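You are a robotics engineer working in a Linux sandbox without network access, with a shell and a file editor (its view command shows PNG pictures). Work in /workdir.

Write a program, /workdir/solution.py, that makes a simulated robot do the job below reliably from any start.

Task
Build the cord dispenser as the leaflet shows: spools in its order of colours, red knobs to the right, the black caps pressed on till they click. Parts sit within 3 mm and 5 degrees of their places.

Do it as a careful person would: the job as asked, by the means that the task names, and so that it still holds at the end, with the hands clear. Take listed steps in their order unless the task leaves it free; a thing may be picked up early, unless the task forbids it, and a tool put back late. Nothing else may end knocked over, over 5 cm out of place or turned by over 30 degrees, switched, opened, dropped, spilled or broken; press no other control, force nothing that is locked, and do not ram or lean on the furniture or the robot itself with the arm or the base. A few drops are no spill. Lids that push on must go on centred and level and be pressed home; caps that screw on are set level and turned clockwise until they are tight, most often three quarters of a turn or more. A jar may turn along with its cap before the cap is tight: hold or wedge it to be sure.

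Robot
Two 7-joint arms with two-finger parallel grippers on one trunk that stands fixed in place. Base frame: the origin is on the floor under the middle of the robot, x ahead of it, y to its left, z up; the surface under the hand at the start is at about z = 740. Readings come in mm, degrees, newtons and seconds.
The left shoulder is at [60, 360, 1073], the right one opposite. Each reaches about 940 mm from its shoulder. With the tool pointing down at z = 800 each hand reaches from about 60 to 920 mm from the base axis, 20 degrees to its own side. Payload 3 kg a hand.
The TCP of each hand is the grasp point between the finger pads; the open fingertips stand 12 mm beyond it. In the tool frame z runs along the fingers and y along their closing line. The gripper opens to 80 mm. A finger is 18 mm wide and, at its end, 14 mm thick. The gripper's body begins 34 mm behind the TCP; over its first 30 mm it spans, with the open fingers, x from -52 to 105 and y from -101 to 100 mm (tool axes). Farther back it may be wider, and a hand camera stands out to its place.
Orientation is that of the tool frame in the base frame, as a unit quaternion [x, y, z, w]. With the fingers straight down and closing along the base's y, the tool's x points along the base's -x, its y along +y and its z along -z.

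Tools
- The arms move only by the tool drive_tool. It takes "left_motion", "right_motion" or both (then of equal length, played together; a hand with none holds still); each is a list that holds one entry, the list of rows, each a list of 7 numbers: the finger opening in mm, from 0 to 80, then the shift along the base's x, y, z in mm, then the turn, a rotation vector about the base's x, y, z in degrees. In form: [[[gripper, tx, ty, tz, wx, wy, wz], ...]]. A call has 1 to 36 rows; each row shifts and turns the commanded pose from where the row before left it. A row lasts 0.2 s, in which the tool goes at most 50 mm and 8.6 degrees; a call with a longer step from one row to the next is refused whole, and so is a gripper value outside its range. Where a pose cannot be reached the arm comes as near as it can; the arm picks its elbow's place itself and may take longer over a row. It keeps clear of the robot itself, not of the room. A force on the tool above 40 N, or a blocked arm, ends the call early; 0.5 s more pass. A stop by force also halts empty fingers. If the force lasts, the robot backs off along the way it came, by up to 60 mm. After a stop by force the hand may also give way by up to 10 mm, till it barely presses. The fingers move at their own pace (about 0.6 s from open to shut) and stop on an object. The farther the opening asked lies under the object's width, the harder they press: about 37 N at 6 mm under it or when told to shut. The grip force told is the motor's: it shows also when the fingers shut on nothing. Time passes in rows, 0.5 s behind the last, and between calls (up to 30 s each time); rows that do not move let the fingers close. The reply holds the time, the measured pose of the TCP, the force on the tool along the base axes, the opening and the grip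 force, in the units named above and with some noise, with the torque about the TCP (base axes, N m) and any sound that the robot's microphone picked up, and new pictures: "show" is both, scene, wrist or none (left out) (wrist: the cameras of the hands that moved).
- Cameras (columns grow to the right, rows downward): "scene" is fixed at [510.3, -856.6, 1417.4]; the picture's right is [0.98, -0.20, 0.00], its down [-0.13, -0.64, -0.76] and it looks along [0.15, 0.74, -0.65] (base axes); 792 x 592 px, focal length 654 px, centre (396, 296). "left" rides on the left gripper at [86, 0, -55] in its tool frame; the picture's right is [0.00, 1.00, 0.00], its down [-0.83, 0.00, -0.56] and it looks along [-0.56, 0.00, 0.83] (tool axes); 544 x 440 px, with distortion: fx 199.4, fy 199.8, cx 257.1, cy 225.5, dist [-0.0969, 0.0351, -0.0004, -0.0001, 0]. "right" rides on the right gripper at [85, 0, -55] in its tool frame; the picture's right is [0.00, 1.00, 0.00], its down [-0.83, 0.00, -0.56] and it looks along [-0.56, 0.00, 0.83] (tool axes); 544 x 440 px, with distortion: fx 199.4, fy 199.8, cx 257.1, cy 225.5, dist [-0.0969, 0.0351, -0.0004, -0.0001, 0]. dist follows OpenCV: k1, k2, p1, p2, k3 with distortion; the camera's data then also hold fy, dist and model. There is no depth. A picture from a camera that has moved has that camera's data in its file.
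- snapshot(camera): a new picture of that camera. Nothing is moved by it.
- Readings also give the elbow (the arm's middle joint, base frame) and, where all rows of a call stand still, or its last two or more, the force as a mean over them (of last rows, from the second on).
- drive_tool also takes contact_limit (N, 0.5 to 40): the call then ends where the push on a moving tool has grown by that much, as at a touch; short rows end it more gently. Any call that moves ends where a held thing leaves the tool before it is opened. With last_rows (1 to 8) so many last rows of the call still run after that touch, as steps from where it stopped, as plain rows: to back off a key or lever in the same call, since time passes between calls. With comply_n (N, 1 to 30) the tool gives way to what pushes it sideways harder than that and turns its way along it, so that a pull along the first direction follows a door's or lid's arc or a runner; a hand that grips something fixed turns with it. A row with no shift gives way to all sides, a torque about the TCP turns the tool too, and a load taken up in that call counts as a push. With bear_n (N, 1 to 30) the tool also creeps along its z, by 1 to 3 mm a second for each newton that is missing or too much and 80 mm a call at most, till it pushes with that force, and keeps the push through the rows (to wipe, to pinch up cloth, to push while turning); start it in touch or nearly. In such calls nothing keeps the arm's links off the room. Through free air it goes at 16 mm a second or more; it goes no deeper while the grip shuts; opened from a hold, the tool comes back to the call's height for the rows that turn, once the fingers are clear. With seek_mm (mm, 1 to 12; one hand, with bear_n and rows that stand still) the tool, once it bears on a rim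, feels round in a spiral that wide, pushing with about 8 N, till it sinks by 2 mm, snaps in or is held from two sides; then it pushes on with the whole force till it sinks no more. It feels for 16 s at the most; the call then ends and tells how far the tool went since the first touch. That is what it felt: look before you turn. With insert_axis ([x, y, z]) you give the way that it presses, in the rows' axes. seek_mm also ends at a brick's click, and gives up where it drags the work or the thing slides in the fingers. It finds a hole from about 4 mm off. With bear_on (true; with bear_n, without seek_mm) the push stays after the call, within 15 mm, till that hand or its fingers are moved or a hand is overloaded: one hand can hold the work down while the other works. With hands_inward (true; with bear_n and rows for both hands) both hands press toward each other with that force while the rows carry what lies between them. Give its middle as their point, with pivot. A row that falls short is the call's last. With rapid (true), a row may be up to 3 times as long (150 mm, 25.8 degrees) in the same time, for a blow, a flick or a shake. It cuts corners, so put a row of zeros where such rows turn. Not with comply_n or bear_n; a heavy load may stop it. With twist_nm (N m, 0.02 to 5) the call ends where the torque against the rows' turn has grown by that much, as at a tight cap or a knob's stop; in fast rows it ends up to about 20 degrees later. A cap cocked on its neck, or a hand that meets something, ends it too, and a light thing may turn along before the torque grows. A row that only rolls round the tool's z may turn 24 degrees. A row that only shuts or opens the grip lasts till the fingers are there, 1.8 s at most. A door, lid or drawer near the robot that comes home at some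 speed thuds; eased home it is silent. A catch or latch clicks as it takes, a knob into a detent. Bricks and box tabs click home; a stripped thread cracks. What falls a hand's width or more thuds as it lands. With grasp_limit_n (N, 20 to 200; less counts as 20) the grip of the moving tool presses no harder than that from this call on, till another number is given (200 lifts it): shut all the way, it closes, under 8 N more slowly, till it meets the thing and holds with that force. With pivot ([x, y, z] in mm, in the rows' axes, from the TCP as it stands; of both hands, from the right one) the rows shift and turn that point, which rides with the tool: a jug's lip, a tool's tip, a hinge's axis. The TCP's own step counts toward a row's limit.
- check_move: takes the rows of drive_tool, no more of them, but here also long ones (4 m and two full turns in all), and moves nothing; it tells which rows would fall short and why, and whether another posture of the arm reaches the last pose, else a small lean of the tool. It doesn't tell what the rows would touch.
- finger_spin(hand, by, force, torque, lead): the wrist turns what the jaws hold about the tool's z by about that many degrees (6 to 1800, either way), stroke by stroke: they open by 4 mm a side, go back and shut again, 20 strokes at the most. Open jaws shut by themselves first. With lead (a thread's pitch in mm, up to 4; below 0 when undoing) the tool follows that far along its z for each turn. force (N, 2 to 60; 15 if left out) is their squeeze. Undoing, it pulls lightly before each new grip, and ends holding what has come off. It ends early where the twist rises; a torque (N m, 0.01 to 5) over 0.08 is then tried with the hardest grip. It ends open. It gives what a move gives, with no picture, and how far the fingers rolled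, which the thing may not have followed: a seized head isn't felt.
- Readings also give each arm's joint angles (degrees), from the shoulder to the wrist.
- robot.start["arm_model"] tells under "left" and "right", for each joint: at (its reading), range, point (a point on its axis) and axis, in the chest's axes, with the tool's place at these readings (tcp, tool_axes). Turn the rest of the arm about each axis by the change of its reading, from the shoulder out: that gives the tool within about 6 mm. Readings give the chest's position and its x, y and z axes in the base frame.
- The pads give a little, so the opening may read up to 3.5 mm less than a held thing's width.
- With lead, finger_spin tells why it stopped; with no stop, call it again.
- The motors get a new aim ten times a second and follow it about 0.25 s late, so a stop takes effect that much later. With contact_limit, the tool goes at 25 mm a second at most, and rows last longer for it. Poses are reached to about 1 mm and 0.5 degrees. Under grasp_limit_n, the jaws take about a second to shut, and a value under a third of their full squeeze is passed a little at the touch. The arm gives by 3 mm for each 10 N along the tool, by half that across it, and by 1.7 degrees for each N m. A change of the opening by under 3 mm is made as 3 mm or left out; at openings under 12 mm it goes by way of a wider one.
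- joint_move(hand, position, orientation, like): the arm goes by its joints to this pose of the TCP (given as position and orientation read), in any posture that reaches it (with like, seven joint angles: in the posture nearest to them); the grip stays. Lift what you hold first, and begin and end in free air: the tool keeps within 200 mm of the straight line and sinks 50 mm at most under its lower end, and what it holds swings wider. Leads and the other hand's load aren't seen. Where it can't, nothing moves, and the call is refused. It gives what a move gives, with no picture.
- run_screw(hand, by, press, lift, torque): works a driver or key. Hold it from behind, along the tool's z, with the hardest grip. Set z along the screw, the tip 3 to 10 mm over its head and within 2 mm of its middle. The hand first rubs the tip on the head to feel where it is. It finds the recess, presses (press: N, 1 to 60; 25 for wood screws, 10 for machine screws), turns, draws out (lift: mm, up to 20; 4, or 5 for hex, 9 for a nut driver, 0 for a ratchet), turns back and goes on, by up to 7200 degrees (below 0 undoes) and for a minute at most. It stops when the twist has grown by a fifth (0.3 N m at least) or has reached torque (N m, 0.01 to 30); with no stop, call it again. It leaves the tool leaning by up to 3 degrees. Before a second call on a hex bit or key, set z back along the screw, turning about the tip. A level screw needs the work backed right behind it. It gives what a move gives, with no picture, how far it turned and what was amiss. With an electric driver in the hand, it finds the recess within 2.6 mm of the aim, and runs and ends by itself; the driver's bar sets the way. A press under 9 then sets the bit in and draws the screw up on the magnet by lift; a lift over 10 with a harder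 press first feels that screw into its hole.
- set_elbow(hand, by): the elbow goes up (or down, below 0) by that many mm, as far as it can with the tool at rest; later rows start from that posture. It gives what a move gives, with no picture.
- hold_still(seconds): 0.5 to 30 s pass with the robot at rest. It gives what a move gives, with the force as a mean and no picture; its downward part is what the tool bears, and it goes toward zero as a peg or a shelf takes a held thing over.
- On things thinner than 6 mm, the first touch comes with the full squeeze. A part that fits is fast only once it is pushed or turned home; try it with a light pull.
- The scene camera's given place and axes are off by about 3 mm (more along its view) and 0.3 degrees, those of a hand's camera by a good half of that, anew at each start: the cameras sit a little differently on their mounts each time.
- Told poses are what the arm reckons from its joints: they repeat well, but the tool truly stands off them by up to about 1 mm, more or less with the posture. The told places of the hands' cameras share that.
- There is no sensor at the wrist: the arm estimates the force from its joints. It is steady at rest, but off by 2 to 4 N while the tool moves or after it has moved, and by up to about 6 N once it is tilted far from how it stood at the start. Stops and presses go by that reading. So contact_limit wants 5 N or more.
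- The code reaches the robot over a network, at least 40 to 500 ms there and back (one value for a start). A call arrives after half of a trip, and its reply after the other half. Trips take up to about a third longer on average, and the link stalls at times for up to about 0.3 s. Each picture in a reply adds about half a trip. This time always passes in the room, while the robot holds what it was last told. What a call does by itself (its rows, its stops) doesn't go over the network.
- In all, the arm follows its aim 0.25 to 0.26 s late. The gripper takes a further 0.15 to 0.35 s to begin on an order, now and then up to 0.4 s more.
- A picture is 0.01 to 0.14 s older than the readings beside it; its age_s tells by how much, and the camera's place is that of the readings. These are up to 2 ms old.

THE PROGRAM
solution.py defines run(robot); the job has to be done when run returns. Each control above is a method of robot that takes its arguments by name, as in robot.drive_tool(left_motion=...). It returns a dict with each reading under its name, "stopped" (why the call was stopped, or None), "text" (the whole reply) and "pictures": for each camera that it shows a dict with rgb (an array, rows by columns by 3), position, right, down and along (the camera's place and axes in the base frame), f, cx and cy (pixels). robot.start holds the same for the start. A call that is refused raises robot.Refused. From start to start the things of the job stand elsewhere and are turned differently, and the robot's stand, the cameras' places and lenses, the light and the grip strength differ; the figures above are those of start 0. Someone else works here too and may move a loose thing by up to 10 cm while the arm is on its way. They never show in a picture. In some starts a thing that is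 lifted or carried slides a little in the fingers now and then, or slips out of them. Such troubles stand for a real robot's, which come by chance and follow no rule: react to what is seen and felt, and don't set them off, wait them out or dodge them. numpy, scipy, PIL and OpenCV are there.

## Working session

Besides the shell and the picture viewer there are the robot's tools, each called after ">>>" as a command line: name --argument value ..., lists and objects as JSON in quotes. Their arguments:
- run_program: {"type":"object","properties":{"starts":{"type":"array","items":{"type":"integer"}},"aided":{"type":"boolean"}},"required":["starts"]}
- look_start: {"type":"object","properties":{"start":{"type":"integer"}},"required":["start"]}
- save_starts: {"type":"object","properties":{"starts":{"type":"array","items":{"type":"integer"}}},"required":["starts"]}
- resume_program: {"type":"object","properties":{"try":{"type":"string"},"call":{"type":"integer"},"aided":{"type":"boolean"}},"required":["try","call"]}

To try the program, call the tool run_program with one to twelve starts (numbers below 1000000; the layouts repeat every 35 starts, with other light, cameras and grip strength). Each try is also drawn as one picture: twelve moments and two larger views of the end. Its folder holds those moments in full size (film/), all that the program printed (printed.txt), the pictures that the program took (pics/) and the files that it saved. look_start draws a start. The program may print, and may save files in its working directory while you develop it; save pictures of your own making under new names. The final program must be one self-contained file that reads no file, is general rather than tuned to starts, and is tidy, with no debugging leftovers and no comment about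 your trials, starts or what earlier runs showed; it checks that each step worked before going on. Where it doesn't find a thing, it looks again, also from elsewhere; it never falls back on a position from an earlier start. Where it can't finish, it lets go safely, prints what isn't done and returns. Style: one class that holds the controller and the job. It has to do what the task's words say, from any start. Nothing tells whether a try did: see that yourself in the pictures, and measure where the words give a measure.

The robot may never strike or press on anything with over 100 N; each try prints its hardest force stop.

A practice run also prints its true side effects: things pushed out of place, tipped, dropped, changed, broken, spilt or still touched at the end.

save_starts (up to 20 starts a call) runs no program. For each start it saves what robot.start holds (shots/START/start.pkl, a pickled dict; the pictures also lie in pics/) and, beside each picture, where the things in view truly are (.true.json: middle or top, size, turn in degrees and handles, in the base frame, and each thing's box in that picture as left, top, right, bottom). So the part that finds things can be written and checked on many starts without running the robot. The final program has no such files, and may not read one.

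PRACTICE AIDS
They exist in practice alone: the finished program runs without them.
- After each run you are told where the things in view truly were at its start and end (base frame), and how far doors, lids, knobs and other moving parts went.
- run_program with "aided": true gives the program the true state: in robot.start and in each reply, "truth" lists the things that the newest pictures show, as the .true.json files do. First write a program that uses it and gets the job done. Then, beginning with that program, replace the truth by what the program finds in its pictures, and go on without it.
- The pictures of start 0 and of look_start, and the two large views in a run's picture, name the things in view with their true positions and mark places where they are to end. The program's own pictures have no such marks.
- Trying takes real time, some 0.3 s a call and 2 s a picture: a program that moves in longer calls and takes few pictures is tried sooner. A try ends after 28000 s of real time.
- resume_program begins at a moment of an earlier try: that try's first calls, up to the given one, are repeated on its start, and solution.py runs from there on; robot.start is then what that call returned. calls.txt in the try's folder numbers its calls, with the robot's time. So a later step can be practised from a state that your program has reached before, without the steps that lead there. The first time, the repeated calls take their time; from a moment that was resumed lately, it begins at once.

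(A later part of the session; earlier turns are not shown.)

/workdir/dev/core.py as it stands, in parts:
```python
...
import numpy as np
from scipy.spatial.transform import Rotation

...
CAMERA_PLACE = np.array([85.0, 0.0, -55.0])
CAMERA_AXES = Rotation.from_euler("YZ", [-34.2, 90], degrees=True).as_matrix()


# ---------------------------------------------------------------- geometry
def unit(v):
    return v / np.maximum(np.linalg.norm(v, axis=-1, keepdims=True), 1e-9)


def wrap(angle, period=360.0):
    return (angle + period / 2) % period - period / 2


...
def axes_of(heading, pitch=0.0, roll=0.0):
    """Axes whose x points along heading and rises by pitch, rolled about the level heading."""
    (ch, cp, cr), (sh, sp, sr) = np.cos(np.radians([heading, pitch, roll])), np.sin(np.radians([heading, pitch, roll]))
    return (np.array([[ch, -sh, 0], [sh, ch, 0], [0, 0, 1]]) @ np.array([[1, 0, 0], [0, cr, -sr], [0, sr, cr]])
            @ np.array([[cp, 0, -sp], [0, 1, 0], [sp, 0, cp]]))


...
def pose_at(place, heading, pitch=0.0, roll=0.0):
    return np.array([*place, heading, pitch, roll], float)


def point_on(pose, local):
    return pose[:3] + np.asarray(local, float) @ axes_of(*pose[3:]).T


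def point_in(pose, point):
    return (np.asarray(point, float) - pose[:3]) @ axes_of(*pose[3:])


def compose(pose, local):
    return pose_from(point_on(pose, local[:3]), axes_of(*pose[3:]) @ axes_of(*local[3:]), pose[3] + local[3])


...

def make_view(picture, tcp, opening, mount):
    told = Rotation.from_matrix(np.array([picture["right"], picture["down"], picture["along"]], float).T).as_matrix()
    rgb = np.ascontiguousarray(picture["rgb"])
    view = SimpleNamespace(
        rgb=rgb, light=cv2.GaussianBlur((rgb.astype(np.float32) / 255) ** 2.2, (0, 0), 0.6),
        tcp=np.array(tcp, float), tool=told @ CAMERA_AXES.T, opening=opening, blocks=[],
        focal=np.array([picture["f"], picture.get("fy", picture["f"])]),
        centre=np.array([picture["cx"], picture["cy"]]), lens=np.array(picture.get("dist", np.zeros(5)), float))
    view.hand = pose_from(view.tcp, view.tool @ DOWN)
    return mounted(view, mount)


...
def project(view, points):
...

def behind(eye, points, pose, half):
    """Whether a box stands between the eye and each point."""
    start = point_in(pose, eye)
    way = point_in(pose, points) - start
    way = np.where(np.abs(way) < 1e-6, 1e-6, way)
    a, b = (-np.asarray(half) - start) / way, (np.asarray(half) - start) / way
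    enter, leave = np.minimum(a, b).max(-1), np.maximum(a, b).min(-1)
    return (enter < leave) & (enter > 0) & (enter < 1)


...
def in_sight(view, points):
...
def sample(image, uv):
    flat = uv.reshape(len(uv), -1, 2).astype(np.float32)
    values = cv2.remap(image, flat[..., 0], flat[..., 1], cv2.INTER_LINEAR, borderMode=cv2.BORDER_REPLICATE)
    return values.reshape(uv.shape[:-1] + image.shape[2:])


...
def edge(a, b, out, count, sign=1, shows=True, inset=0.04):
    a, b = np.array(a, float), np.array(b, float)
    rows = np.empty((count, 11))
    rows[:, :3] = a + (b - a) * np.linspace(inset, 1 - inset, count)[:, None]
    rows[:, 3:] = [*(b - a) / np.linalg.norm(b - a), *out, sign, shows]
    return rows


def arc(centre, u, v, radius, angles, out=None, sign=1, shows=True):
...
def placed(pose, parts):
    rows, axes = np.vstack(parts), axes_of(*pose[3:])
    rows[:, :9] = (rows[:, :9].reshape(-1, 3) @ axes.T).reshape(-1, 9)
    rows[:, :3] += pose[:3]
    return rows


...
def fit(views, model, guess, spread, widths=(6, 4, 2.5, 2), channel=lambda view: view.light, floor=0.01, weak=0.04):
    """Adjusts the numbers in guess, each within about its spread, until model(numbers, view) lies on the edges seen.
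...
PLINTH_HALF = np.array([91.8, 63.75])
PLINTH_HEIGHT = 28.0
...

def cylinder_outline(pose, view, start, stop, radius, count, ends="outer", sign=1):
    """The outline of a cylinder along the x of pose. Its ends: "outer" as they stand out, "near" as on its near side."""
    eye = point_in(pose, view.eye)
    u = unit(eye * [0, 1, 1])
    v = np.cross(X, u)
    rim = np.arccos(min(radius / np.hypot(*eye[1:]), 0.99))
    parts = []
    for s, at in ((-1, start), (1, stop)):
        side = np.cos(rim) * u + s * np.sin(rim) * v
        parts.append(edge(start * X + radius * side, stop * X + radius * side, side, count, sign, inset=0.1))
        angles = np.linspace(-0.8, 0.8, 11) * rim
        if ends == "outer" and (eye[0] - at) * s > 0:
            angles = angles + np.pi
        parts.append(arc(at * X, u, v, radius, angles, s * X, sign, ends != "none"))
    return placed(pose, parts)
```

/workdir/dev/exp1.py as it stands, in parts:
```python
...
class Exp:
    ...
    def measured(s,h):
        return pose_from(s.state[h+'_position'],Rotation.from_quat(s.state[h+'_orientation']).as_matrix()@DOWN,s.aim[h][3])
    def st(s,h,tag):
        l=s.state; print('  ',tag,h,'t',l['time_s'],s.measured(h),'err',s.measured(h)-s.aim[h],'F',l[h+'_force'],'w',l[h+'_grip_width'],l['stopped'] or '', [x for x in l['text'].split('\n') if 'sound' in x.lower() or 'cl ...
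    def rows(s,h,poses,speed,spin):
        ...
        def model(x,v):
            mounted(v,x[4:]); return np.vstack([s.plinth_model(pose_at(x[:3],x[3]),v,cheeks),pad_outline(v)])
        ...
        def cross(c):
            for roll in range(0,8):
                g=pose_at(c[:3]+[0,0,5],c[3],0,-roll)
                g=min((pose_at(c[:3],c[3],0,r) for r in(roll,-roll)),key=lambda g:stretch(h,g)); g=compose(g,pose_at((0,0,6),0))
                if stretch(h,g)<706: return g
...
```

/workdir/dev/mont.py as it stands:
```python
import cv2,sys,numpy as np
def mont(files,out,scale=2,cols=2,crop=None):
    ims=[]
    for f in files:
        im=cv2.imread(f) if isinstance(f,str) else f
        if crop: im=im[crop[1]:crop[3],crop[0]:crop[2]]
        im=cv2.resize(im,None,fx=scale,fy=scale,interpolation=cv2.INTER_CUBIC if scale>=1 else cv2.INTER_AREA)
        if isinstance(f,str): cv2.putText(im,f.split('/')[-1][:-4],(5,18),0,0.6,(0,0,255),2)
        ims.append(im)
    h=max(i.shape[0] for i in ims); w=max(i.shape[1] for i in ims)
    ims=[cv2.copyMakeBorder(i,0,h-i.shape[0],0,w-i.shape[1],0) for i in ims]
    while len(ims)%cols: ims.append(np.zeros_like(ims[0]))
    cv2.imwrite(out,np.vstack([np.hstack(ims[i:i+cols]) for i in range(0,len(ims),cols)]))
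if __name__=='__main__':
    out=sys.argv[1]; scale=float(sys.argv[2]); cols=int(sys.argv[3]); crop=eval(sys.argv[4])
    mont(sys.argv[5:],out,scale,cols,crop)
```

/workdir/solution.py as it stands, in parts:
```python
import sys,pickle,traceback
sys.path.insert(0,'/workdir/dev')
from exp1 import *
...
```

```bash
cd /workdir; python3 - <<'E'
import re
s=open('dev/core.py').read()
s=s.replace('''def make_view(picture, tcp, opening, mount):
    told = Rotation.from_matrix(np.array([picture["right"], picture["down"], picture["along"]], float).T).as_matrix()
    rgb = np.ascontiguousarray(picture["rgb"])
    view = SimpleNamespace(
        rgb=rgb, light=cv2.GaussianBlur((rgb.astype(np.float32) / 255) ** 2.2, (0, 0), 0.6),
''','''def white_balance(picture):
    """Gains that take out a hand camera's colour cast, judged by the grey palm at the foot of its picture."""
    rgb = np.asarray(picture["rgb"])
    rows, columns = rgb.shape[:2]
    palm = np.median(rgb[-rows // 11:-5, columns // 4:-columns // 4].reshape(-1, 3), 0) + 1
    return np.clip(PALM_TINT * palm[1] / palm, 0.75, 1.33)


def make_view(picture, tcp, opening, mount, gains=1.0):
    told = Rotation.from_matrix(np.array([picture["right"], picture["down"], picture["along"]], float).T).as_matrix()
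    rgb = (np.asarray(picture["rgb"]) * gains / 255).astype(np.float32)
    view = SimpleNamespace(
        rgb=rgb, light=cv2.GaussianBlur(rgb ** 2.2, (0, 0), 0.6),
''')
s=s.replace('''CAMERA_AXES = Rotation.from_euler("YZ", [-34.2, 90], degrees=True).as_matrix()
''','''CAMERA_AXES = Rotation.from_euler("YZ", [-34.2, 90], degrees=True).as_matrix()
PALM_TINT = np.array([1.03, 1.0, 0.94])
''')
s=s.replace('''def behind(eye''','''def ground(view, uv, level):
    """Where the rays through these pixels meet the given height."""
    (fx, fy), (cx, cy) = view.focal, view.centre
    flat = cv2.undistortPointsIter(np.reshape(uv, (-1, 1, 2)).astype(float), np.array([[fx, 0, cx], [0, fy, cy], [0, 0, 1]]),
                                   view.lens, None, None, (cv2.TERM_CRITERIA_COUNT, 25, 0))[:, 0]
    rays = np.c_[flat, np.ones(len(flat))] @ view.axes.T
    return view.eye + rays * ((level - view.eye[2]) / np.minimum(rays[:, 2:], -0.02))


def behind(eye''')
open('dev/core.py','w').write(s)
E
cat > dev/ld.py <<'E'
import pickle,sys,glob,time
sys.path.insert(0,'/workdir/dev')
from see import *
from mont import mont
np.set_printoptions(precision=2,suppress=True,linewidth=200)
def load(run):
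    d=pickle.load(open(f'/workdir/runs/{run}/data.pkl','rb')); gains={}; mounts={}
    for e in d:
        if e['h'] not in gains: gains[e['h']]=white_balance(e['pic'])
        mounts[e['h']]=e['mount']
    for e in d:
        r=e['read']; h=e['h']
        e['v']=make_view(e['pic'],r[h+'_position'],r[h+'_grip_width'],mounts[h],gains[h]); e['truth']=r.get('truth') or []
    return d
def true(d,name):
    out=[]
    for e in d:
        for t in e['truth']:
            if t['name']==name and not any(np.linalg.norm(np.subtract(t['centre'],o[:3]))<3 for o in out): out.append(pose_at(t['centre'],t['yaw']))
    return out
def bgr(v): return np.ascontiguousarray(np.clip(v.rgb[:,:,::-1]*255,0,255).astype(np.uint8))
def draw(v,pts,k=3,crop=None,im=None,col=(0,255,0)):
    if im is None: im=cv2.resize(bgr(v),None,fx=k,fy=k,interpolation=cv2.INTER_CUBIC)
    uv=project(v,pts)
    for p in uv: cv2.circle(im,tuple(int(round((c+.5)*k-.5)) for c in p),1,col,-1)
    if crop:
        c=(uv.mean(0)*k).astype(int); im=cv2.getRectSubPix(im,(crop[0]*k,crop[1]*k),tuple(map(float,c)))
    return im
S18=[f'018_start{s}' for s in (1,2,4,6,7,8,9,10,11,12,13,15)]
E
cat > dev/see.py <<'E'
from core import *

# ------------------------------------------------------------ finding things

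TABLE = 740.0
BOARD_TOP = TABLE + 8
PLINTH_TOP = TABLE + PLINTH_HEIGHT
SPOOL_BOARD_HALF = np.array([82.0, 122.0])
ROD_BOARD_HALF = np.array([105.0, 122.0])
WORKPLACE = np.array([[440.0, -760.0], [1000.0, 400.0]])


def darkness(view):
    return -np.log(view.light.mean(2) + 0.01)


def warmth(view):
    return 3 * np.log((view.light[..., 0] + 0.01) / (view.light[..., 2] + 0.01))


def slope_map(views, channel, levels, grain):
    """The workplace from above: how the channel changes along x and along y, no edge counting for more than a clear one."""
    xs, ys = (np.arange(low, high, grain) for low, high in WORKPLACE.T)
    total, count = np.zeros((len(xs), len(ys), 2), np.float32), np.zeros((len(xs), len(ys), 1), np.float32)
    for view in views:
        image = channel(view).astype(np.float32)
        for level in levels:
            points = np.stack([*np.meshgrid(xs, ys, indexing="ij"), np.full((len(xs), len(ys)), level)], -1)
            flat = cv2.GaussianBlur(sample(image, project(view, points)), (0, 0), 1.0)
            slopes = np.stack(np.gradient(flat), -1)
            seen = cv2.erode(in_sight(view, points).astype(np.uint8), np.ones((5, 5), np.uint8))[..., None]
            weight = seen * unit(view.eye - points)[..., 2:] ** 4
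            total += weight * slopes / (np.linalg.norm(slopes, axis=-1, keepdims=True) + 0.08)
            count += weight
    return total / (count + 0.03)


def find_rectangles(views, half, channel, levels, headings, count=1, grain=2.0):
    """The level rectangles of this size that stand out most in the channel, as poses at the first of the levels."""
    slopes = slope_map(views, channel, levels, grain)
    reach = int(np.hypot(*half) / grain) + 3
    grid = np.stack(np.meshgrid(*[np.arange(-reach, reach + 1) * grain] * 2, indexing="ij"), -1)
    scores = []
    for heading in headings:
        inside = np.clip((half - np.abs(grid @ axes_of(heading)[:2, :2])).min(-1) / (2 * grain) + 0.5, 0, 1)
        scores.append(sum(cv2.filter2D(slopes[..., k], -1, np.gradient(inside, axis=k).astype(np.float32),
                                       borderType=cv2.BORDER_CONSTANT) for k in (0, 1)))
    scores, found = np.array(scores) * grain / (4 * half.sum()), []
    for _ in range(count):
        turn, i, j = np.unravel_index(scores.argmax(), scores.shape)
        found.append((pose_at((*WORKPLACE[0] + grain * np.array([i, j]), levels[0]), headings[turn]), scores.max()))
        scores[:, max(i - 8, 0):i + 9, max(j - 8, 0):j + 9] = -1
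    return found
E
cat > w/t1.py <<'E'
import sys; sys.path.insert(0,'dev')
from ld import *
for run in S18+['013_start0','013_start14']:
    d=load(run); V=[e['v'] for e in d if e['tag']=='overview']; out=[]; t0=time.time()
    for name,half,ch,lv,off in [('dispenser plinth',PLINTH_HALF,darkness,(768,742),0),('spool board',SPOOL_BOARD_HALF,warmth,(746,),0),('rod board',ROD_BOARD_HALF[::-1]*0+ROD_BOARD_HALF,warmth,(746,),0)]:
        f=find_rectangles(V,half,ch,lv,np.arange(-150,-30,2.),2); t=true(d,name)[0]
        out.append(f'{(f[0][0]-t)[[0,1,3]]} {f[0][1]:.2f} {f[1][1]:.2f}')
    print(run,*out,round(time.time()-t0,1),sep=' | ')
E
python3 w/t1.py
```

```text
018_start1 | [ 3. 13. -1.] 0.47 0.39 | [2. 2. 0.] 0.59 0.52 | [ 0.  1. -1.] 0.65 0.51 | 5.3
018_start2 | [-2.  2.  0.] 0.43 0.39 | [ 0. -2.  0.] 0.59 0.52 | [0. 1. 0.] 0.61 0.48 | 5.5
018_start4 | [-3. -3.  1.] 0.44 0.36 | [ 2. -2.  0.] 0.58 0.49 | [2. 1. 0.] 0.60 0.46 | 5.7
018_start6 | [-3. 10. -1.] 0.49 0.45 | [2. 0. 0.] 0.60 0.56 | [1. 1. 0.] 0.67 0.53 | 5.7
018_start7 | [-3. 13.  2.] 0.47 0.40 | [0. 0. 0.] 0.57 0.49 | [-1.  7.  1.] 0.50 0.45 | 5.1
018_start8 | [ 1. 13.  1.] 0.47 0.38 | [0. 0. 0.] 0.57 0.52 | [-1.  2. -1.] 0.62 0.44 | 4.9
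018_start9 | [ 0. 13.  0.] 0.47 0.41 | [0. 0. 0.] 0.58 0.52 | [0. 3. 0.] 0.63 0.48 | 5.1
018_start10 | [-1. 11.  0.] 0.50 0.43 | [ 0. -2.  0.] 0.59 0.54 | [0. 1. 1.] 0.62 0.49 | 5.2
018_start11 | [-3.  1.  0.] 0.50 0.38 | [ 0. -2.  0.] 0.59 0.54 | [0. 3. 0.] 0.64 0.49 | 4.9
018_start12 | [ 1.  3. -1.] 0.48 0.38 | [ 2. -2.  0.] 0.60 0.58 | [ 1. -1. -1.] 0.65 0.50 | 5.2
018_start13 | [-3.  3.  1.] 0.51 0.41 | [ 0. -2.  0.] 0.60 0.54 | [0. 1. 1.] 0.66 0.48 | 5.1
018_start15 | [ 1. -1.  0.] 0.52 0.37 | [2. 0. 0.] 0.61 0.57 | [2. 0. 0.] 0.67 0.51 | 5.1
013_start0 | [1. 1. 0.] 0.46 0.38 | [ 2. -2.  0.] 0.61 0.56 | [ 2.  0. -1.] 0.66 0.50 | 5.5
013_start14 | [-1.  3.  0.] 0.46 0.39 | [ 0. -2.  0.] 0.61 0.49 | [1. 2. 1.] 0.62 0.46 | 4.8
```

```bash
cd /workdir; python3 - <<'E'
s=open('dev/see.py').read()
a=s.index('def slope_map'); b=s.index('def find_rectangles')
s=s[:a]+'''def slope_map(views, channel, top, foot, grain):
    """The workplace from above: how the channel changes along x and along y, no edge counting for more than a clear one.

    A thing that stands out in the channel shows its far edges at the height of its top and its near ones at its foot.
    """
    xs, ys = (np.arange(low, high, grain) for low, high in WORKPLACE.T)
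    total, count = np.zeros((len(xs), len(ys), 2), np.float32), np.zeros((len(xs), len(ys), 1), np.float32)
    for view in views:
        image = channel(view).astype(np.float32)
        for level, side in ((top, 1), (foot, -1)):
            points = np.stack([*np.meshgrid(xs, ys, indexing="ij"), np.full((len(xs), len(ys)), level)], -1)
            slopes = np.stack(np.gradient(cv2.GaussianBlur(sample(image, project(view, points)), (0, 0), 1.0)), -1)
            back = unit(view.eye - points)
            weight = cv2.erode(in_sight(view, points).astype(np.uint8), np.ones((5, 5), np.uint8))[..., None] * back[..., 2:] ** 4
            fits = side * (slopes * back[..., :2]).sum(-1, keepdims=True) > 0
            total += weight * fits * slopes / (np.linalg.norm(slopes, axis=-1, keepdims=True) + 0.08)
            count += weight / 2
    return total / (count + 0.02)


'''+s[b:]
s=s.replace('slope_map(views, channel, levels, grain)\n    reach','slope_map(views, channel, *levels, grain)\n    reach').replace('as poses at the first of the levels','as poses of their tops; levels are those of top and foot')
s+='''

def find_table_edge(views, grain=2.0):
    """The table's near edge, as a pose on it whose x points into the table, and how clearly it shows."""
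    slopes = slope_map(views, lambda view: warmth(view) - darkness(view) / 2, TABLE, TABLE, grain)[..., 0]
    ys, xs = np.arange(-500.0, 250.0, 5), np.arange(WORKPLACE[0, 0], 700, grain)
    lines = [(x, heading) for x in xs for heading in np.arange(-8, 8.1, 0.5)]
    cells = np.array([np.c_[ys, x - ys * np.tan(np.radians(heading))] for x, heading in lines])
    scores = sample(slopes, (cells - WORKPLACE[0, ::-1]) / grain).mean(1)
    x, heading = lines[scores.argmax()]
    return pose_at((x, 0, TABLE), heading), scores.max()
'''
open('dev/see.py','w').write(s)
E
sed -i 's/(746,)/(748,740)/g' w/t1.py; sed -i "s/    print(run,\*out/    e=find_table_edge(V); out.append(f'{e[0][0]-true(d,\"spool board\")[0][0]} {e[0][3]} {e[1]:.2f}')\n    print(run,*out/" w/t1.py; python3 w/t1.py
```

```text
018_start1 | [ 1.  3. -1.] 0.53 0.44 | [0. 2. 0.] 0.60 0.53 | [ 0.  1. -1.] 0.67 0.52 | -210.0 0.0 0.78 | 6.9
018_start2 | [-2.  2.  0.] 0.53 0.45 | [0. 0. 0.] 0.62 0.54 | [0. 1. 0.] 0.64 0.47 | -210.0 0.0 0.74 | 6.4
018_start4 | [-3. -1.  1.] 0.60 0.36 | [ 2. -2.  0.] 0.61 0.48 | [ 2. -1. -2.] 0.60 0.46 | -210.0 0.0 0.68 | 6.5
018_start6 | [-1.  0.  1.] 0.55 0.38 | [0. 0. 0.] 0.62 0.57 | [ 1. -1.  0.] 0.68 0.53 | -210.0 0.0 0.78 | 6.2
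018_start7 | [-3. 11.  2.] 0.49 0.39 | [0. 0. 0.] 0.62 0.52 | [1. 7. 1.] 0.51 0.45 | -210.0 -0.5 0.64 | 6.3
018_start8 | [-1.  3.  1.] 0.50 0.36 | [0. 0. 0.] 0.60 0.54 | [ 1.  2. -1.] 0.64 0.43 | -210.0 0.0 0.71 | 6.4
018_start9 | [-2.  3.  0.] 0.51 0.39 | [0. 0. 0.] 0.60 0.53 | [0. 1. 0.] 0.66 0.50 | -210.0 0.0 0.76 | 6.4
018_start10 | [-1.  1.  0.] 0.52 0.38 | [0. 0. 0.] 0.62 0.55 | [ 0. -1. -1.] 0.66 0.49 | -210.0 0.0 0.76 | 6.8
018_start11 | [-1.  3.  0.] 0.61 0.38 | [0. 0. 0.] 0.60 0.55 | [0. 1. 0.] 0.65 0.50 | -210.0 0.0 0.74 | 6.4
018_start12 | [ 1. -1. -1.] 0.60 0.41 | [2. 0. 0.] 0.61 0.57 | [ 1. -1. -1.] 0.67 0.51 | -208.0 0.0 0.72 | 6.4
018_start13 | [-1.  1.  1.] 0.58 0.39 | [0. 0. 0.] 0.60 0.55 | [0. 1. 1.] 0.67 0.48 | -210.0 0.0 0.72 | 6.2
018_start15 | [ 1. -1.  0.] 0.64 0.42 | [2. 0. 0.] 0.63 0.57 | [0. 0. 0.] 0.68 0.53 | -208.0 0.0 0.75 | 6.1
013_start0 | [ 3. -1.  0.] 0.55 0.37 | [2. 0. 0.] 0.63 0.57 | [ 2. -2. -1.] 0.68 0.52 | -116.0 2.0 0.38 | 6.1
013_start14 | [1. 1. 0.] 0.57 0.38 | [0. 0. 0.] 0.62 0.50 | [-1.  0. -1.] 0.65 0.47 | -62.0 3.5 0.36 | 6.0
```

```bash
cd /workdir; cat > w/t2.py <<'E'
import sys; sys.path.insert(0,'dev')
from ld import *
from collections import defaultdict
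def hullmask(v,pose,a,b,r,ends):
    o=cylinder_outline(pose,v,a,b,r,4,ends)[:,:3]
    if not in_sight(v,o).all(): return None
    m=np.zeros(v.rgb.shape[:2],np.uint8); cv2.fillConvexPoly(m,cv2.convexHull(np.round(project(v,o)).astype(np.int32)),1); return m
st=defaultdict(list)
for run in S18+['013_start0','013_start14']:
    d=load(run)
    for e in d:
        if e['tag'] not in('spool','cap','rod','overview'): continue
        v=e['v']; hsv=cv2.cvtColor(cv2.GaussianBlur(v.rgb,(0,0),0.8),cv2.COLOR_RGB2HSV); hsv[...,0]=wrap(hsv[...,0]-150)+150
        for t in e['truth']:
            n=t['name'].split()[0]; c=np.array(t['centre'],float)
            if 'cord spool' in t['name']: m=hullmask(v,pose_at(c+[0,0,.5],90),-12,12,10,'near')
            elif t['name']=='rod cap': m=hullmask(v,pose_at(c,90),-7,7,8,'outer'); n='cap'
            elif t['name']=='spool rod': m=hullmask(v,compose(pose_at(c,wrap(t['yaw'],180)+90),pose_at((-85,0,-.5),0)),-7,7,8,'outer'); n='knob'
            elif t['name']=='dispenser plinth': m=hullmask(v,pose_at(c+[0,0,11],t['yaw']),-50,50,25,'outer'); n='plinth'
            elif t['name']=='spool board':
                m=np.zeros(v.rgb.shape[:2],np.uint8); P=np.array([[c[0]+x,c[1]+y,748] for x in np.arange(-110,110,2) for y in (-5,0,5)]); P=P[in_sight(v,P)]
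                uv=project(v,P).astype(int); m[uv[:,1],uv[:,0]]=1; n='board'
            else: continue
            if m is None or m.sum()<40: continue
            px=hsv[m>0]; st[n,e['tag']=='overview'].append(np.r_[np.median(px,0),np.percentile(px[:,1],90)])
for k,v in sorted(st.items()):
    p=np.percentile(v,[1,50,99],axis=0); print(k,len(v),'H',p[:,0].round(),'S',p[:,1],'V',p[:,2],'S90',p[:,3])
E
python3 w/t2.py; python3 -c "
import sys; sys.path.insert(0,'dev')
from ld import *
ims=[]
for s in (2,12):
    d=load(f'018_start{s}')
    ims+=[bgr(e['v']) for e in d if e['tag'] in('spool','cap')][2:]
mont(ims,'w/a.png',1.3,4,(110,90,400,350))
"
```

```text
('board', False) 120 H [36. 37. 39.] S [0.32 0.36 0.39] V [0.32 0.47 0.71] S90 [0.34 0.38 0.76]
('board', True) 15 H [36. 37. 39.] S [0.34 0.36 0.38] V [0.39 0.49 0.68] S90 [0.35 0.38 0.71]
('canary', False) 98 H [47. 49. 51.] S [0.68 0.79 0.82] V [0.31 0.49 0.71] S90 [0.82 0.86 0.91]
('canary', True) 24 H [49. 50. 51.] S [0.63 0.76 0.8 ] V [0.39 0.53 0.84] S90 [0.79 0.82 0.85]
('cap', False) 165 H [30. 39. 51.] S [0.05 0.13 0.3 ] V [0.1  0.14 0.24] S90 [0.18 0.44 0.54]
('cap', True) 56 H [32. 38. 50.] S [0.08 0.17 0.31] V [0.09 0.17 0.26] S90 [0.25 0.35 0.54]
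('cherry', False) 110 H [-1. -0.  2.] S [0.57 0.74 0.77] V [0.29 0.44 0.73] S90 [0.75 0.81 0.86]
('cherry', True) 28 H [-1. -0.  1.] S [0.7  0.73 0.76] V [0.33 0.49 0.72] S90 [0.75 0.78 0.82]
('cobalt', False) 75 H [224. 224. 225.] S [0.37 0.71 0.76] V [0.3  0.41 0.6 ] S90 [0.7  0.78 0.82]
('cobalt', True) 28 H [224. 225. 227.] S [0.53 0.66 0.72] V [0.32 0.45 0.64] S90 [0.72 0.75 0.78]
('fern', False) 94 H [ 35. 117. 120.] S [0.49 0.57 0.6 ] V [0.24 0.34 0.56] S90 [0.54 0.64 0.69]
('fern', True) 28 H [115. 118. 121.] S [0.54 0.56 0.59] V [0.28 0.4  0.62] S90 [0.59 0.61 0.64]
('iris', False) 92 H [271. 275. 278.] S [0.41 0.57 0.6 ] V [0.31 0.41 0.57] S90 [0.57 0.62 0.65]
('iris', True) 28 H [272. 275. 279.] S [0.46 0.55 0.57] V [0.29 0.42 0.59] S90 [0.56 0.6  0.62]
('knob', False) 54 H [2. 4. 6.] S [0.61 0.68 0.74] V [0.43 0.62 0.86] S90 [0.72 0.75 0.8 ]
('knob', True) 44 H [2. 4. 7.] S [0.55 0.62 0.72] V [0.48 0.72 0.94] S90 [0.68 0.72 0.77]
('plinth', False) 1 H [35. 35. 35.] S [0.5 0.5 0.5] V [0.27 0.27 0.27] S90 [0.56 0.56 0.56]
('plinth', True) 40 H [23. 25. 26.] S [0.32 0.49 0.56] V [0.2  0.28 0.53] S90 [0.43 0.53 0.61]
('tangerine', False) 112 H [23. 24. 25.] S [0.77 0.83 0.87] V [0.4  0.58 0.79] S90 [0.85 0.89 0.93]
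('tangerine', True) 28 H [23. 24. 25.] S [0.74 0.8  0.82] V [0.42 0.62 0.9 ] S90 [0.83 0.86 0.88]
```

View /workdir/w/a.png

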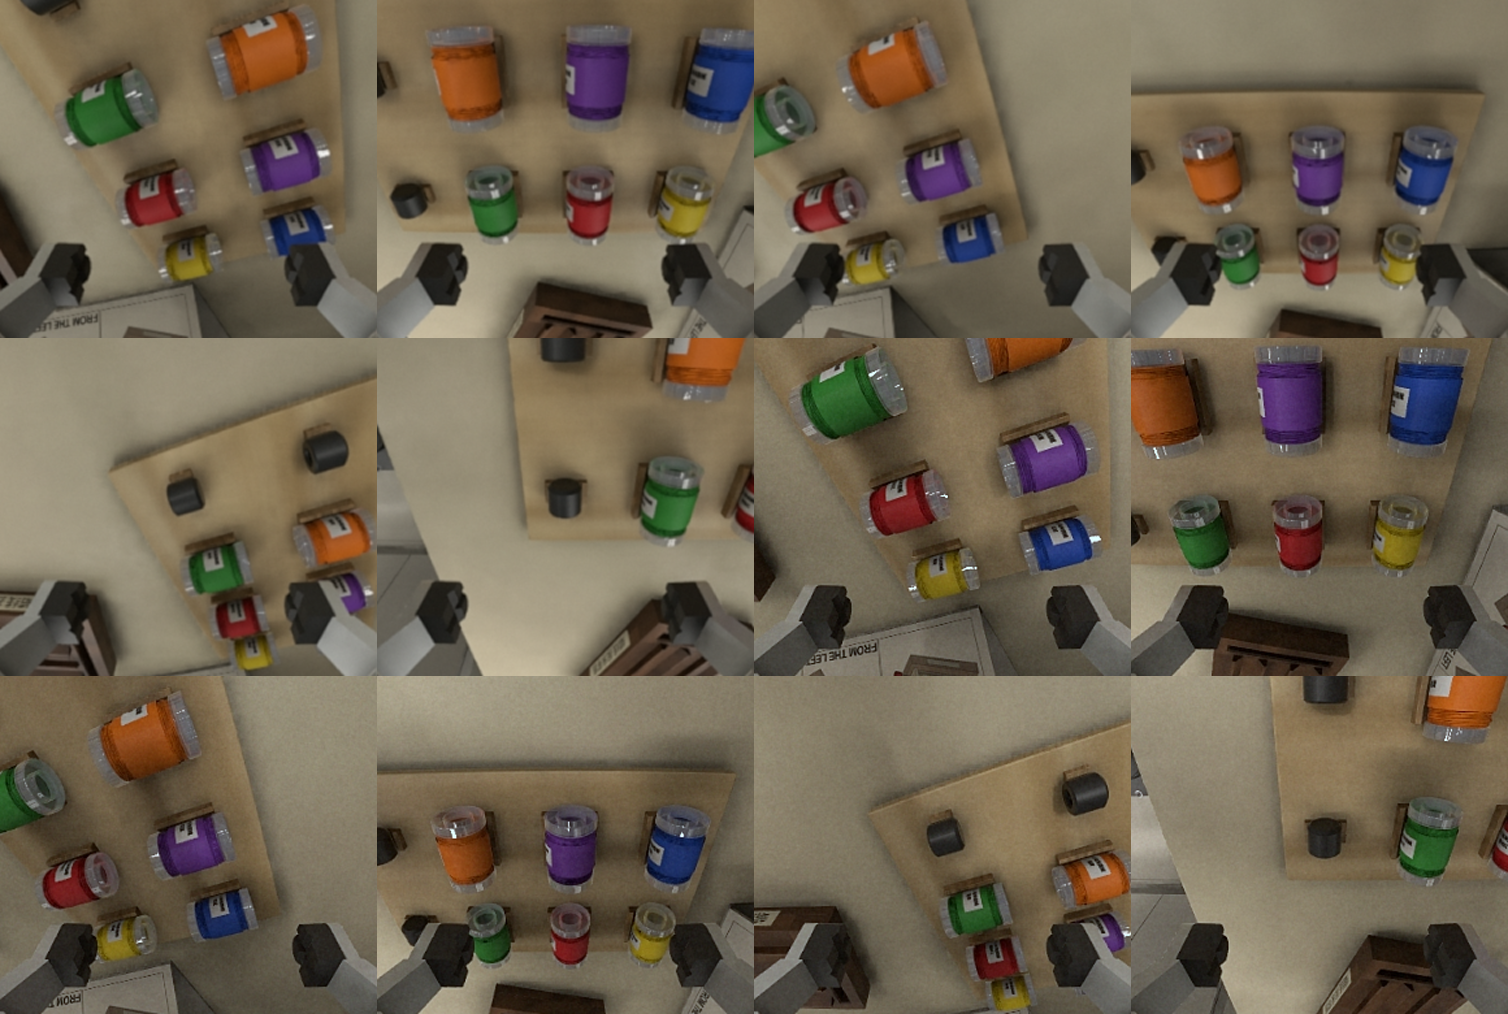

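```bash
cd /workdir; cat >> dev/see.py <<'E'


# ---------------------------------------------------------- coloured things

# Hue, how far it may be off, and the least saturation.
TINTS = {"red": (0, 13, 0.48), "orange": (24, 8, 0.66), "yellow": (49, 9, 0.56),
         "green": (118, 30, 0.38), "blue": (224, 18, 0.45), "purple": (275, 20, 0.36)}
WAYS = np.stack([np.cos(np.arange(32) * np.pi / 16), np.sin(np.arange(32) * np.pi / 16)])


def colour_mask(view, colour):
    hue, saturation, value = cv2.split(cv2.cvtColor(cv2.GaussianBlur(view.rgb, (0, 0), 0.7), cv2.COLOR_RGB2HSV))
    if colour == "black":
        around = cv2.blur(cv2.dilate(cv2.medianBlur(value, 5), np.ones((25, 25), np.uint8)), (41, 41))
        mask = (value < (0.52 - 0.5 * np.maximum(saturation - 0.2, 0)) * around) & (saturation < 0.42)
    else:
        middle, play, least = TINTS[colour]
        mask = (np.abs(wrap(hue - middle)) < play) & (saturation > least) & (value > 0.06)
    return cv2.morphologyEx(mask.astype(np.uint8), cv2.MORPH_OPEN, np.ones((3, 3), np.uint8))


def find_blobs(view, colour, level):
    """Each patch of this colour, taken to lie at the given height: its place, how wide it is and its rim in the picture."""
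    blobs = []
    for rim in cv2.findContours(colour_mask(view, colour), cv2.RETR_EXTERNAL, cv2.CHAIN_APPROX_NONE)[0]:
        hull = cv2.convexHull(rim)[:, 0].astype(np.float32)
        if cv2.contourArea(hull) < 20:
            continue
        flat = ground(view, hull, level)
        place = ground(view, cv2.minAreaRect(hull)[0], level)[0]
        width = np.sqrt(cv2.contourArea(flat[:, :2].astype(np.float32)) * unit(view.eye - place)[2])
        if in_sight(view, place):
            blobs.append(SimpleNamespace(place=place, width=width, rim=hull))
    return blobs


def cylinder_rim(pose, view, half, radius, flange=0.0):
    """Points round the ends of a cylinder along the x of pose; between flanges only its near side shows."""
    eye = point_in(pose, view.eye)
    span = np.arccos(min(radius / (np.hypot(*eye[1:]) + 1e-6), 0.9)) if flange else np.pi
    angles = np.arctan2(eye[2], eye[1]) + np.linspace(-span, span, 25 if flange else 41)
    rings = []
    for end in (-half, half):
        width = radius + flange * (eye[0] / end > 1) * np.cos(np.linspace(-1.5, 1.5, len(angles)))
        rings.append(np.stack([np.full(len(angles), end), width * np.cos(angles), width * np.sin(angles)], 1))
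    return point_on(pose, np.vstack(rings))


def fit_rims(views, rims, model, guess, spread):
    """Adjusts the numbers in guess until the points of model(numbers, view) just fill each view's rim.

    Returns the numbers and, for the worst view, the share of the rim that fits.
    """
    guess, spread = np.array(guess, float), np.array(spread, float)
    free, shows = np.flatnonzero(spread > 0), []

    def numbers(steps):
        values = guess.copy()
        values[free] += steps[1:] * spread[free]
        return values

    def misses(steps):
        return [((project(view, model(numbers(steps), view)) @ WAYS).max(0) + 0.4 * steps[0] - 0.5 - (rim @ WAYS).max(0))[keep]
                for view, rim, keep in zip(views, rims, shows)]

    steps = np.zeros(len(free) + 1)
    for slack in (2.0, 0.6):
        points = [model(numbers(steps), view) for view in views]
        shows = [in_sight(view, p[(project(view, p) @ WAYS).argmax(0)]) for view, p in zip(views, points)]
        if min(keep.sum() for keep in shows) < 10:
            return guess, 0.0
        steps = least_squares(lambda s: np.r_[np.arcsinh(np.concatenate(misses(s)) / slack), s], steps, max_nfev=15).x
    return numbers(steps), min(np.mean(np.exp(-0.5 * miss ** 2)) for miss in misses(steps))
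E
sed -i 's/^from scipy.spatial.transform import Rotation/from scipy.optimize import least_squares\nfrom scipy.spatial.transform import Rotation/' dev/core.py
cat > w/t3.py <<'E'
import sys; sys.path.insert(0,'dev')
from ld import *
COL=dict(cherry='red',canary='yellow',iris='purple',fern='green',cobalt='blue',tangerine='orange')
E={}
for run in S18:
    d=load(run)
    for name in ('cherry','canary','iris','cap'):
        if name=='cap': V=[e['v'] for e in d if e['tag']=='cap']; t=min(true(d,'rod cap'),key=lambda p:p[1]); col='black'; model=lambda x,v:cylinder_rim(x,v,9,10)
        else: V=[e['v'] for e in d if e.get('name')==name]; t=true(d,name+' cord spool')[0]+[0,0,.5,0,0,0]; col=COL[name]; model=lambda x,v:cylinder_rim(x,v,HL,13.5,1.0)
        t[3]=90; HL=float(sys.argv[1])
        B=[min(find_blobs(v,col,765),key=lambda b:np.linalg.norm(b.place-t[:3])) for v in V]
        g=np.mean([b.place for b in B],0); t0=time.time()
        R=[fit_rims(V,[b.rim for b in B],model,pose_at(g,hd,p),[10,10,10,30,5,0]) for hd,p in [(10,0),(55,0),(100,0),(145,0),(0,90)]]
        x,sc=max(R,key=lambda r:r[1]); e=x-t; e[3]=wrap(e[3],180); E.setdefault(name,[]).append(np.r_[e[:5],sc,max(r[1] for r in R if abs(wrap(r[0][3]-x[3],180))>20 or abs(r[0][4]-x[4])>20),B[0].width,B[1].width,time.time()-t0])
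for k,v in E.items(): print(k,'mean',np.mean(v,0),'\n   sd',np.std(v,0),'min sc',np.min(v,0)[5])
E
python3 w/t3.py 16;python3 w/t3.py 15.5 | head -6
```

```text
cherry mean [-0.89 -0.78  1.31  1.83  7.6   0.74  0.37 30.84 28.32  0.27] 
   sd [0.4  0.44 0.55 1.13 1.87 0.04 0.02 0.26 0.39 0.02] min sc 0.6608646832299656
canary mean [-1.27 -0.59  0.56  6.46  7.94  0.74  0.4  30.53 28.08  0.26] 
   sd [0.48 0.46 0.56 1.78 1.63 0.03 0.02 0.52 0.37 0.02] min sc 0.6712545003749221
iris mean [-0.67 -0.74  1.34  0.76  8.9   0.7   0.36 29.83 27.28  0.27] 
   sd [0.36 0.48 0.7  0.4  2.06 0.07 0.01 0.23 0.25 0.02] min sc 0.5869789606828169
cap mean [ -0.03  -0.88  -0.06 -17.16  36.73   0.7    0.66  17.76  17.53   0.27] 
   sd [ 0.51  0.45  0.51 28.69 41.86  0.05  0.03  0.27  0.5   0.02] min sc 0.6407877160928981
cherry mean [-0.92 -0.75  1.34  1.42  7.17  0.77  0.37 30.84 28.32  0.27] 
   sd [0.4  0.45 0.56 1.12 1.8  0.04 0.01 0.26 0.39 0.01] min sc 0.6967467598999919
canary mean [-1.32 -0.48  0.67  5.92  7.24  0.78  0.39 30.53 28.08  0.27] 
   sd [0.47 0.47 0.54 1.75 1.46 0.03 0.02 0.52 0.37 0.01] min sc 0.7197183908126381
iris mean [-0.74 -0.71  1.3   0.55  7.78  0.74  0.37 29.83 27.28  0.27] 
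   sd [0.38 0.52 0.6  0.72 1.44 0.05 0.01 0.23 0.25 0.02] min sc 0.6119420317185176
```

```bash
cd /workdir; cat > w/t4.py <<'E'
import sys; sys.path.insert(0,'dev')
from ld import *
COL=dict(cherry='red',canary='yellow',iris='purple',fern='green',cobalt='blue',tangerine='orange')
ims=[]
for run in ['018_start1','018_start9']:
    d=load(run)
    for name in ('cherry','canary','iris','cap'):
        if name=='cap': V=[e['v'] for e in d if e['tag']=='cap']; t=min(true(d,'rod cap'),key=lambda p:p[1]); col='black'; model=lambda x,v:cylinder_rim(x,v,9,10)
        else: V=[e['v'] for e in d if e.get('name')==name]; t=true(d,name+' cord spool')[0]+[0,0,.5,0,0,0]; col=COL[name]; model=lambda x,v:cylinder_rim(x,v,15.5,13.5,1.0)
        t[3]=90
        for v in V:
            b=min(find_blobs(v,col,765),key=lambda b:np.linalg.norm(b.place-t[:3])); k=6
            im=cv2.resize(np.clip(bgr(v)*1.4,0,255).astype(np.uint8),None,fx=k,fy=k,interpolation=cv2.INTER_CUBIC)
            cv2.polylines(im,[np.round((b.rim+.5)*k-.5).astype(np.int32)],True,(255,255,0),1)
            ims.append(draw(v,model(t,v),k,(60,60),im))
mont(ims[:12],'w/a.png',1,4)
E
python3 w/t4.py
```

```text
(no output)
```

View /workdir/w/a.png

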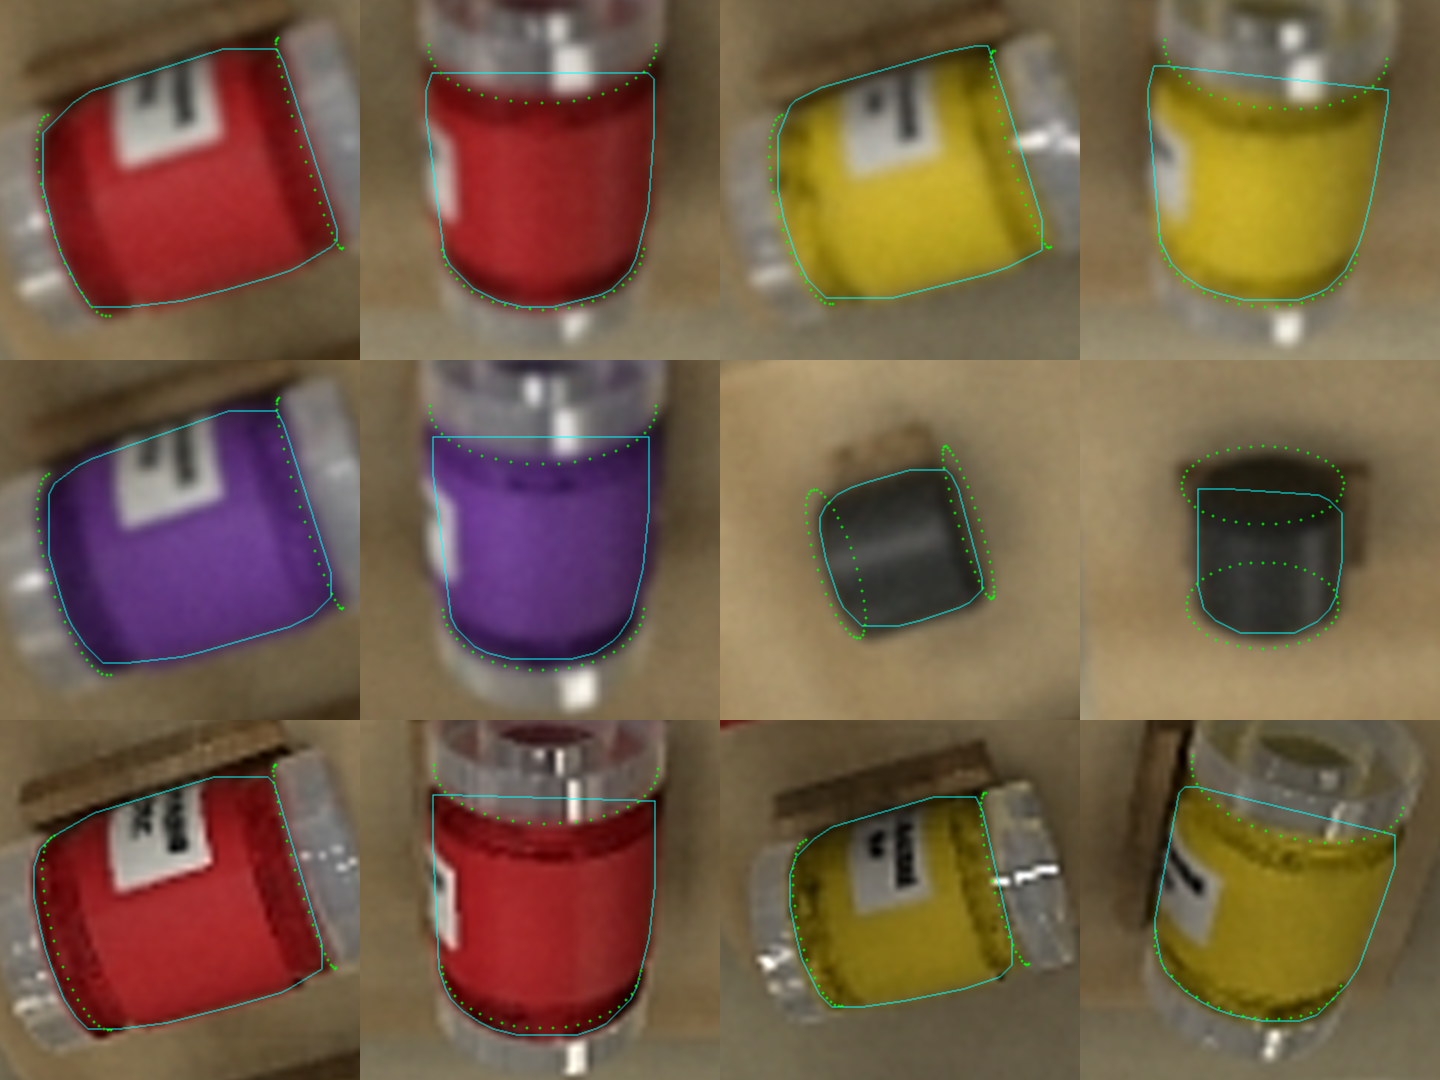

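```bash
cd /workdir; python3 - <<'E'
s=open('dev/see.py').read()
s=s[:s.index('WAYS = ')]+'''

def ramp(values, width):
    return np.clip(values / width + 0.5, 0, 1)


def tinted(view, colour):
    """For each pixel how surely it has this colour, from 0 to 1."""
    hue, saturation, value = cv2.split(cv2.cvtColor(cv2.GaussianBlur(view.rgb, (0, 0), 0.7), cv2.COLOR_RGB2HSV))
    if colour == "black":
        value = value / cv2.blur(cv2.dilate(cv2.medianBlur(value, 5), np.ones((31, 31), np.uint8)), (41, 41))
        return ramp(0.36 + 0.26 * ramp(0.33 - saturation, 0.15) - value, 0.3)
    middle, play, least = TINTS[colour]
    return ramp(play - np.abs(wrap(hue - middle)), play) * ramp(saturation - least, 0.3) * ramp(value - 0.06, 0.04)


def patches(view, colour):
    mask = cv2.morphologyEx((tinted(view, colour) > 0.45).astype(np.uint8), cv2.MORPH_OPEN, np.ones((2, 2), np.uint8))
    hulls = [cv2.convexHull(rim)[:, 0].astype(np.float32) for rim in cv2.findContours(mask, cv2.RETR_EXTERNAL, cv2.CHAIN_APPROX_NONE)[0]]
    return [(np.array(cv2.minAreaRect(hull)[0]) - 0.5, hull) for hull in hulls if cv2.contourArea(hull) > 3]


def find_blobs(view, colour, level):
    """The place and the width of each patch of this colour, taken to lie at the given height."""
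    blobs = []
    for middle, hull in patches(view, colour):
        place = ground(view, middle, level)[0]
        area = cv2.contourArea(ground(view, hull, level)[:, :2].astype(np.float32))
        if in_sight(view, place):
            blobs.append((place, np.sqrt(area * unit(view.eye - place)[2])))
    return blobs
'''
open('dev/see.py','w').write(s)
s=open('dev/core.py').read()
s=s.replace('from scipy.optimize import least_squares\n','')
s=s[:s.index('def cylinder_outline')]+'''def cylinder_outline(pose, view, half, radius, flange=0.0, sign=-1):
    """The outline of a cylinder along the x of pose; between flanges that stand so far above it only its near side shows."""
    eye = point_in(pose, view.eye)
    u = unit(eye * [0, 1, 1] + 1e-6 * Z)
    v = np.cross(X, u)
    rim = np.arccos(min(radius / (np.hypot(*eye[1:]) + 1e-6), 0.9))
    parts = []
    for s in (-1, 1):
        side, facing = np.cos(rim) * u + s * np.sin(rim) * v, eye[0] * s > half
        angles = np.linspace(-0.8, 0.8, 13) * rim + np.pi * (facing and not flange)
        parts += [edge(radius * side - half * X, radius * side + half * X, side, 10, sign, inset=0.15),
                  arc(s * half * X, u, v, radius + flange * facing, angles, s * X, sign)]
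    return placed(pose, parts)
'''
open('dev/core.py','w').write(s)
E
cat > w/t3.py <<'E'
import sys; sys.path.insert(0,'dev')
from ld import *
COL=dict(cherry='red',canary='yellow',iris='purple',fern='green',cobalt='blue',tangerine='orange')
E={}
for run in S18:
    d=load(run)
    for name in ('cherry','canary','iris','cap'):
        if name=='cap': V=[e['v'] for e in d if e['tag']=='cap']; t=min(true(d,'rod cap'),key=lambda p:p[1]); col='black'; dim=[9,10,0]
        else: V=[e['v'] for e in d if e.get('name')==name]; t=true(d,name+' cord spool')[0]+[0,0,.5,0,0,0]; col=COL[name]; dim=[15.5,13.3,1.2]
        t[3]=90; fr=float(sys.argv[1])
        B=[min(find_blobs(v,col,765),key=lambda b:np.linalg.norm(b[0]-t[:3])) for v in V]
        g=np.mean([b[0] for b in B],0); t0=time.time(); im={id(v):tinted(v,col) for v in V}
        R=[fit(V,lambda x,v:cylinder_outline(x[:6],v,*x[6:]),np.r_[pose_at(g,hd,p),dim],[10,10,6,30,5,0,fr,fr,fr*(dim[2]>0)],(8,6,4,3,2),lambda v:im[id(v)],0.5,0.1) for hd,p in [(10,0),(55,0),(100,0),(145,0),(0,90)]]
        x,sc=max(R,key=lambda r:r[1]); e=x[:6]-t; e[3]=wrap(e[3],180); E.setdefault(name,[]).append(np.r_[e[:5],x[6:],sc,max([r[1] for r in R if abs(wrap(r[0][3]-x[3],180))>20 or abs(r[0][4]-x[4])>20]+[0]),B[0][1],B[1][1],time.time()-t0])
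for k,v in E.items(): print(k,'mean',np.mean(v,0),'\n   sd',np.std(v,0),'min sc',np.min(v,0)[8])
E
python3 w/t3.py 0;python3 w/t3.py 1
```

```text
cherry mean [ 0.05 -0.27  0.57 -0.38 -2.53 15.5  13.3   1.2   0.67  0.27 31.04 28.55  0.12] 
   sd [0.37 0.4  0.49 0.47 0.53 0.   0.   0.   0.07 0.04 0.24 0.39 0.01] min sc 0.5434782608695652
canary mean [ 0.18 -0.19  0.58 -0.05 -2.24 15.5  13.3   1.2   0.72  0.33 30.83 28.54  0.12] 
   sd [0.47 0.49 0.56 0.46 0.53 0.   0.   0.   0.05 0.03 0.49 0.41 0.  ] min sc 0.6086956521739131
iris mean [-0.23  0.01 -0.    0.25 -0.91 15.5  13.3   1.2   0.78  0.26 29.93 27.46  0.12] 
   sd [0.35 0.46 0.46 0.41 0.67 0.   0.   0.   0.03 0.02 0.22 0.26 0.  ] min sc 0.717391304347826
cap mean [ 0.55 -1.02 -1.67 10.29 11.47  9.   10.    0.    0.71  0.6  18.23 19.62  0.12] 
   sd [ 0.46  0.76  1.57 25.86 38.93  0.    0.    0.    0.07  0.04  0.29  0.3   0.  ] min sc 0.5869565217391305
cherry mean [-0.36  0.16 -0.44  0.42  1.46 15.94 14.12  0.01  0.82  0.52 31.04 28.55  0.14] 
   sd [0.31 0.34 0.61 0.3  0.36 0.13 0.11 0.27 0.04 0.03 0.24 0.39 0.  ] min sc 0.7391304347826086
canary mean [-0.14  0.39 -0.98  0.65  1.13 15.72 14.56  0.33  0.78  0.57 30.83 28.54  0.14] 
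   sd [0.6  0.51 0.65 0.33 0.5  0.19 0.22 0.26 0.06 0.04 0.49 0.41 0.  ] min sc 0.6521739130434783
iris mean [-0.27  0.23 -0.18  0.38  1.37 15.79 13.46  0.68  0.79  0.36 29.93 27.46  0.14] 
   sd [0.33 0.46 0.56 0.41 0.34 0.12 0.11 0.23 0.02 0.09 0.22 0.26 0.  ] min sc 0.7608695652173914
cap mean [ 0.29 -0.69  0.23  1.08  6.1   7.26  9.62  0.    0.96  0.65 18.23 19.62  0.13] 
   sd [0.31 0.49 0.5  1.06 1.81 0.26 0.15 0.   0.04 0.04 0.29 0.3  0.  ] min sc 0.8478260869565217
```

```bash
cd /workdir; cat > w/t4.py <<'E'
import sys; sys.path.insert(0,'dev')
from ld import *
ims=[]
def face(v,t,s):
    g=np.arange(-13,13.01,.125); P=point_on(t,np.stack([np.full((len(g),len(g)),s*8.5),*np.meshgrid(g,-g)],-1))
    im=sample(v.rgb,project(v,P)); e=unit(point_in(t,v.eye)); im=np.clip(im[:,:,::-1]*255*3.2,0,255).astype(np.uint8).copy()
    cv2.putText(im,f'{s} {np.degrees(np.arccos(abs(e[0]))):.0f}',(3,15),0,.5,(0,255,0)); return im
for run in S18[:6]:
    d=load(run); C=sorted(true(d,'rod cap'),key=lambda p:p[1]); 
    for c in C: c[3]=-90
    V=[e['v'] for e in d if e['tag']=='cap']; W=[e['v'] for e in d if e.get('name')=='cherry']
    ims+=[face(V[0],C[1],1),face(V[1],C[0],-1)]
for run in ('016_start0','017_start0'):
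    d=load(run); print([e['tag'] for e in d])
    for e in d:
        if e['h']=='left' and e['v'].opening<25: 
            v=e['v']; ims.append(face(v,compose(v.hand,pose_at((0,0,-8.5),0)),-1))
mont(ims,'w/a.png',1,6)
E
python3 w/t4.py
```

```text
['cap held0', 'cap held', 'cap on']
['cap on']
```

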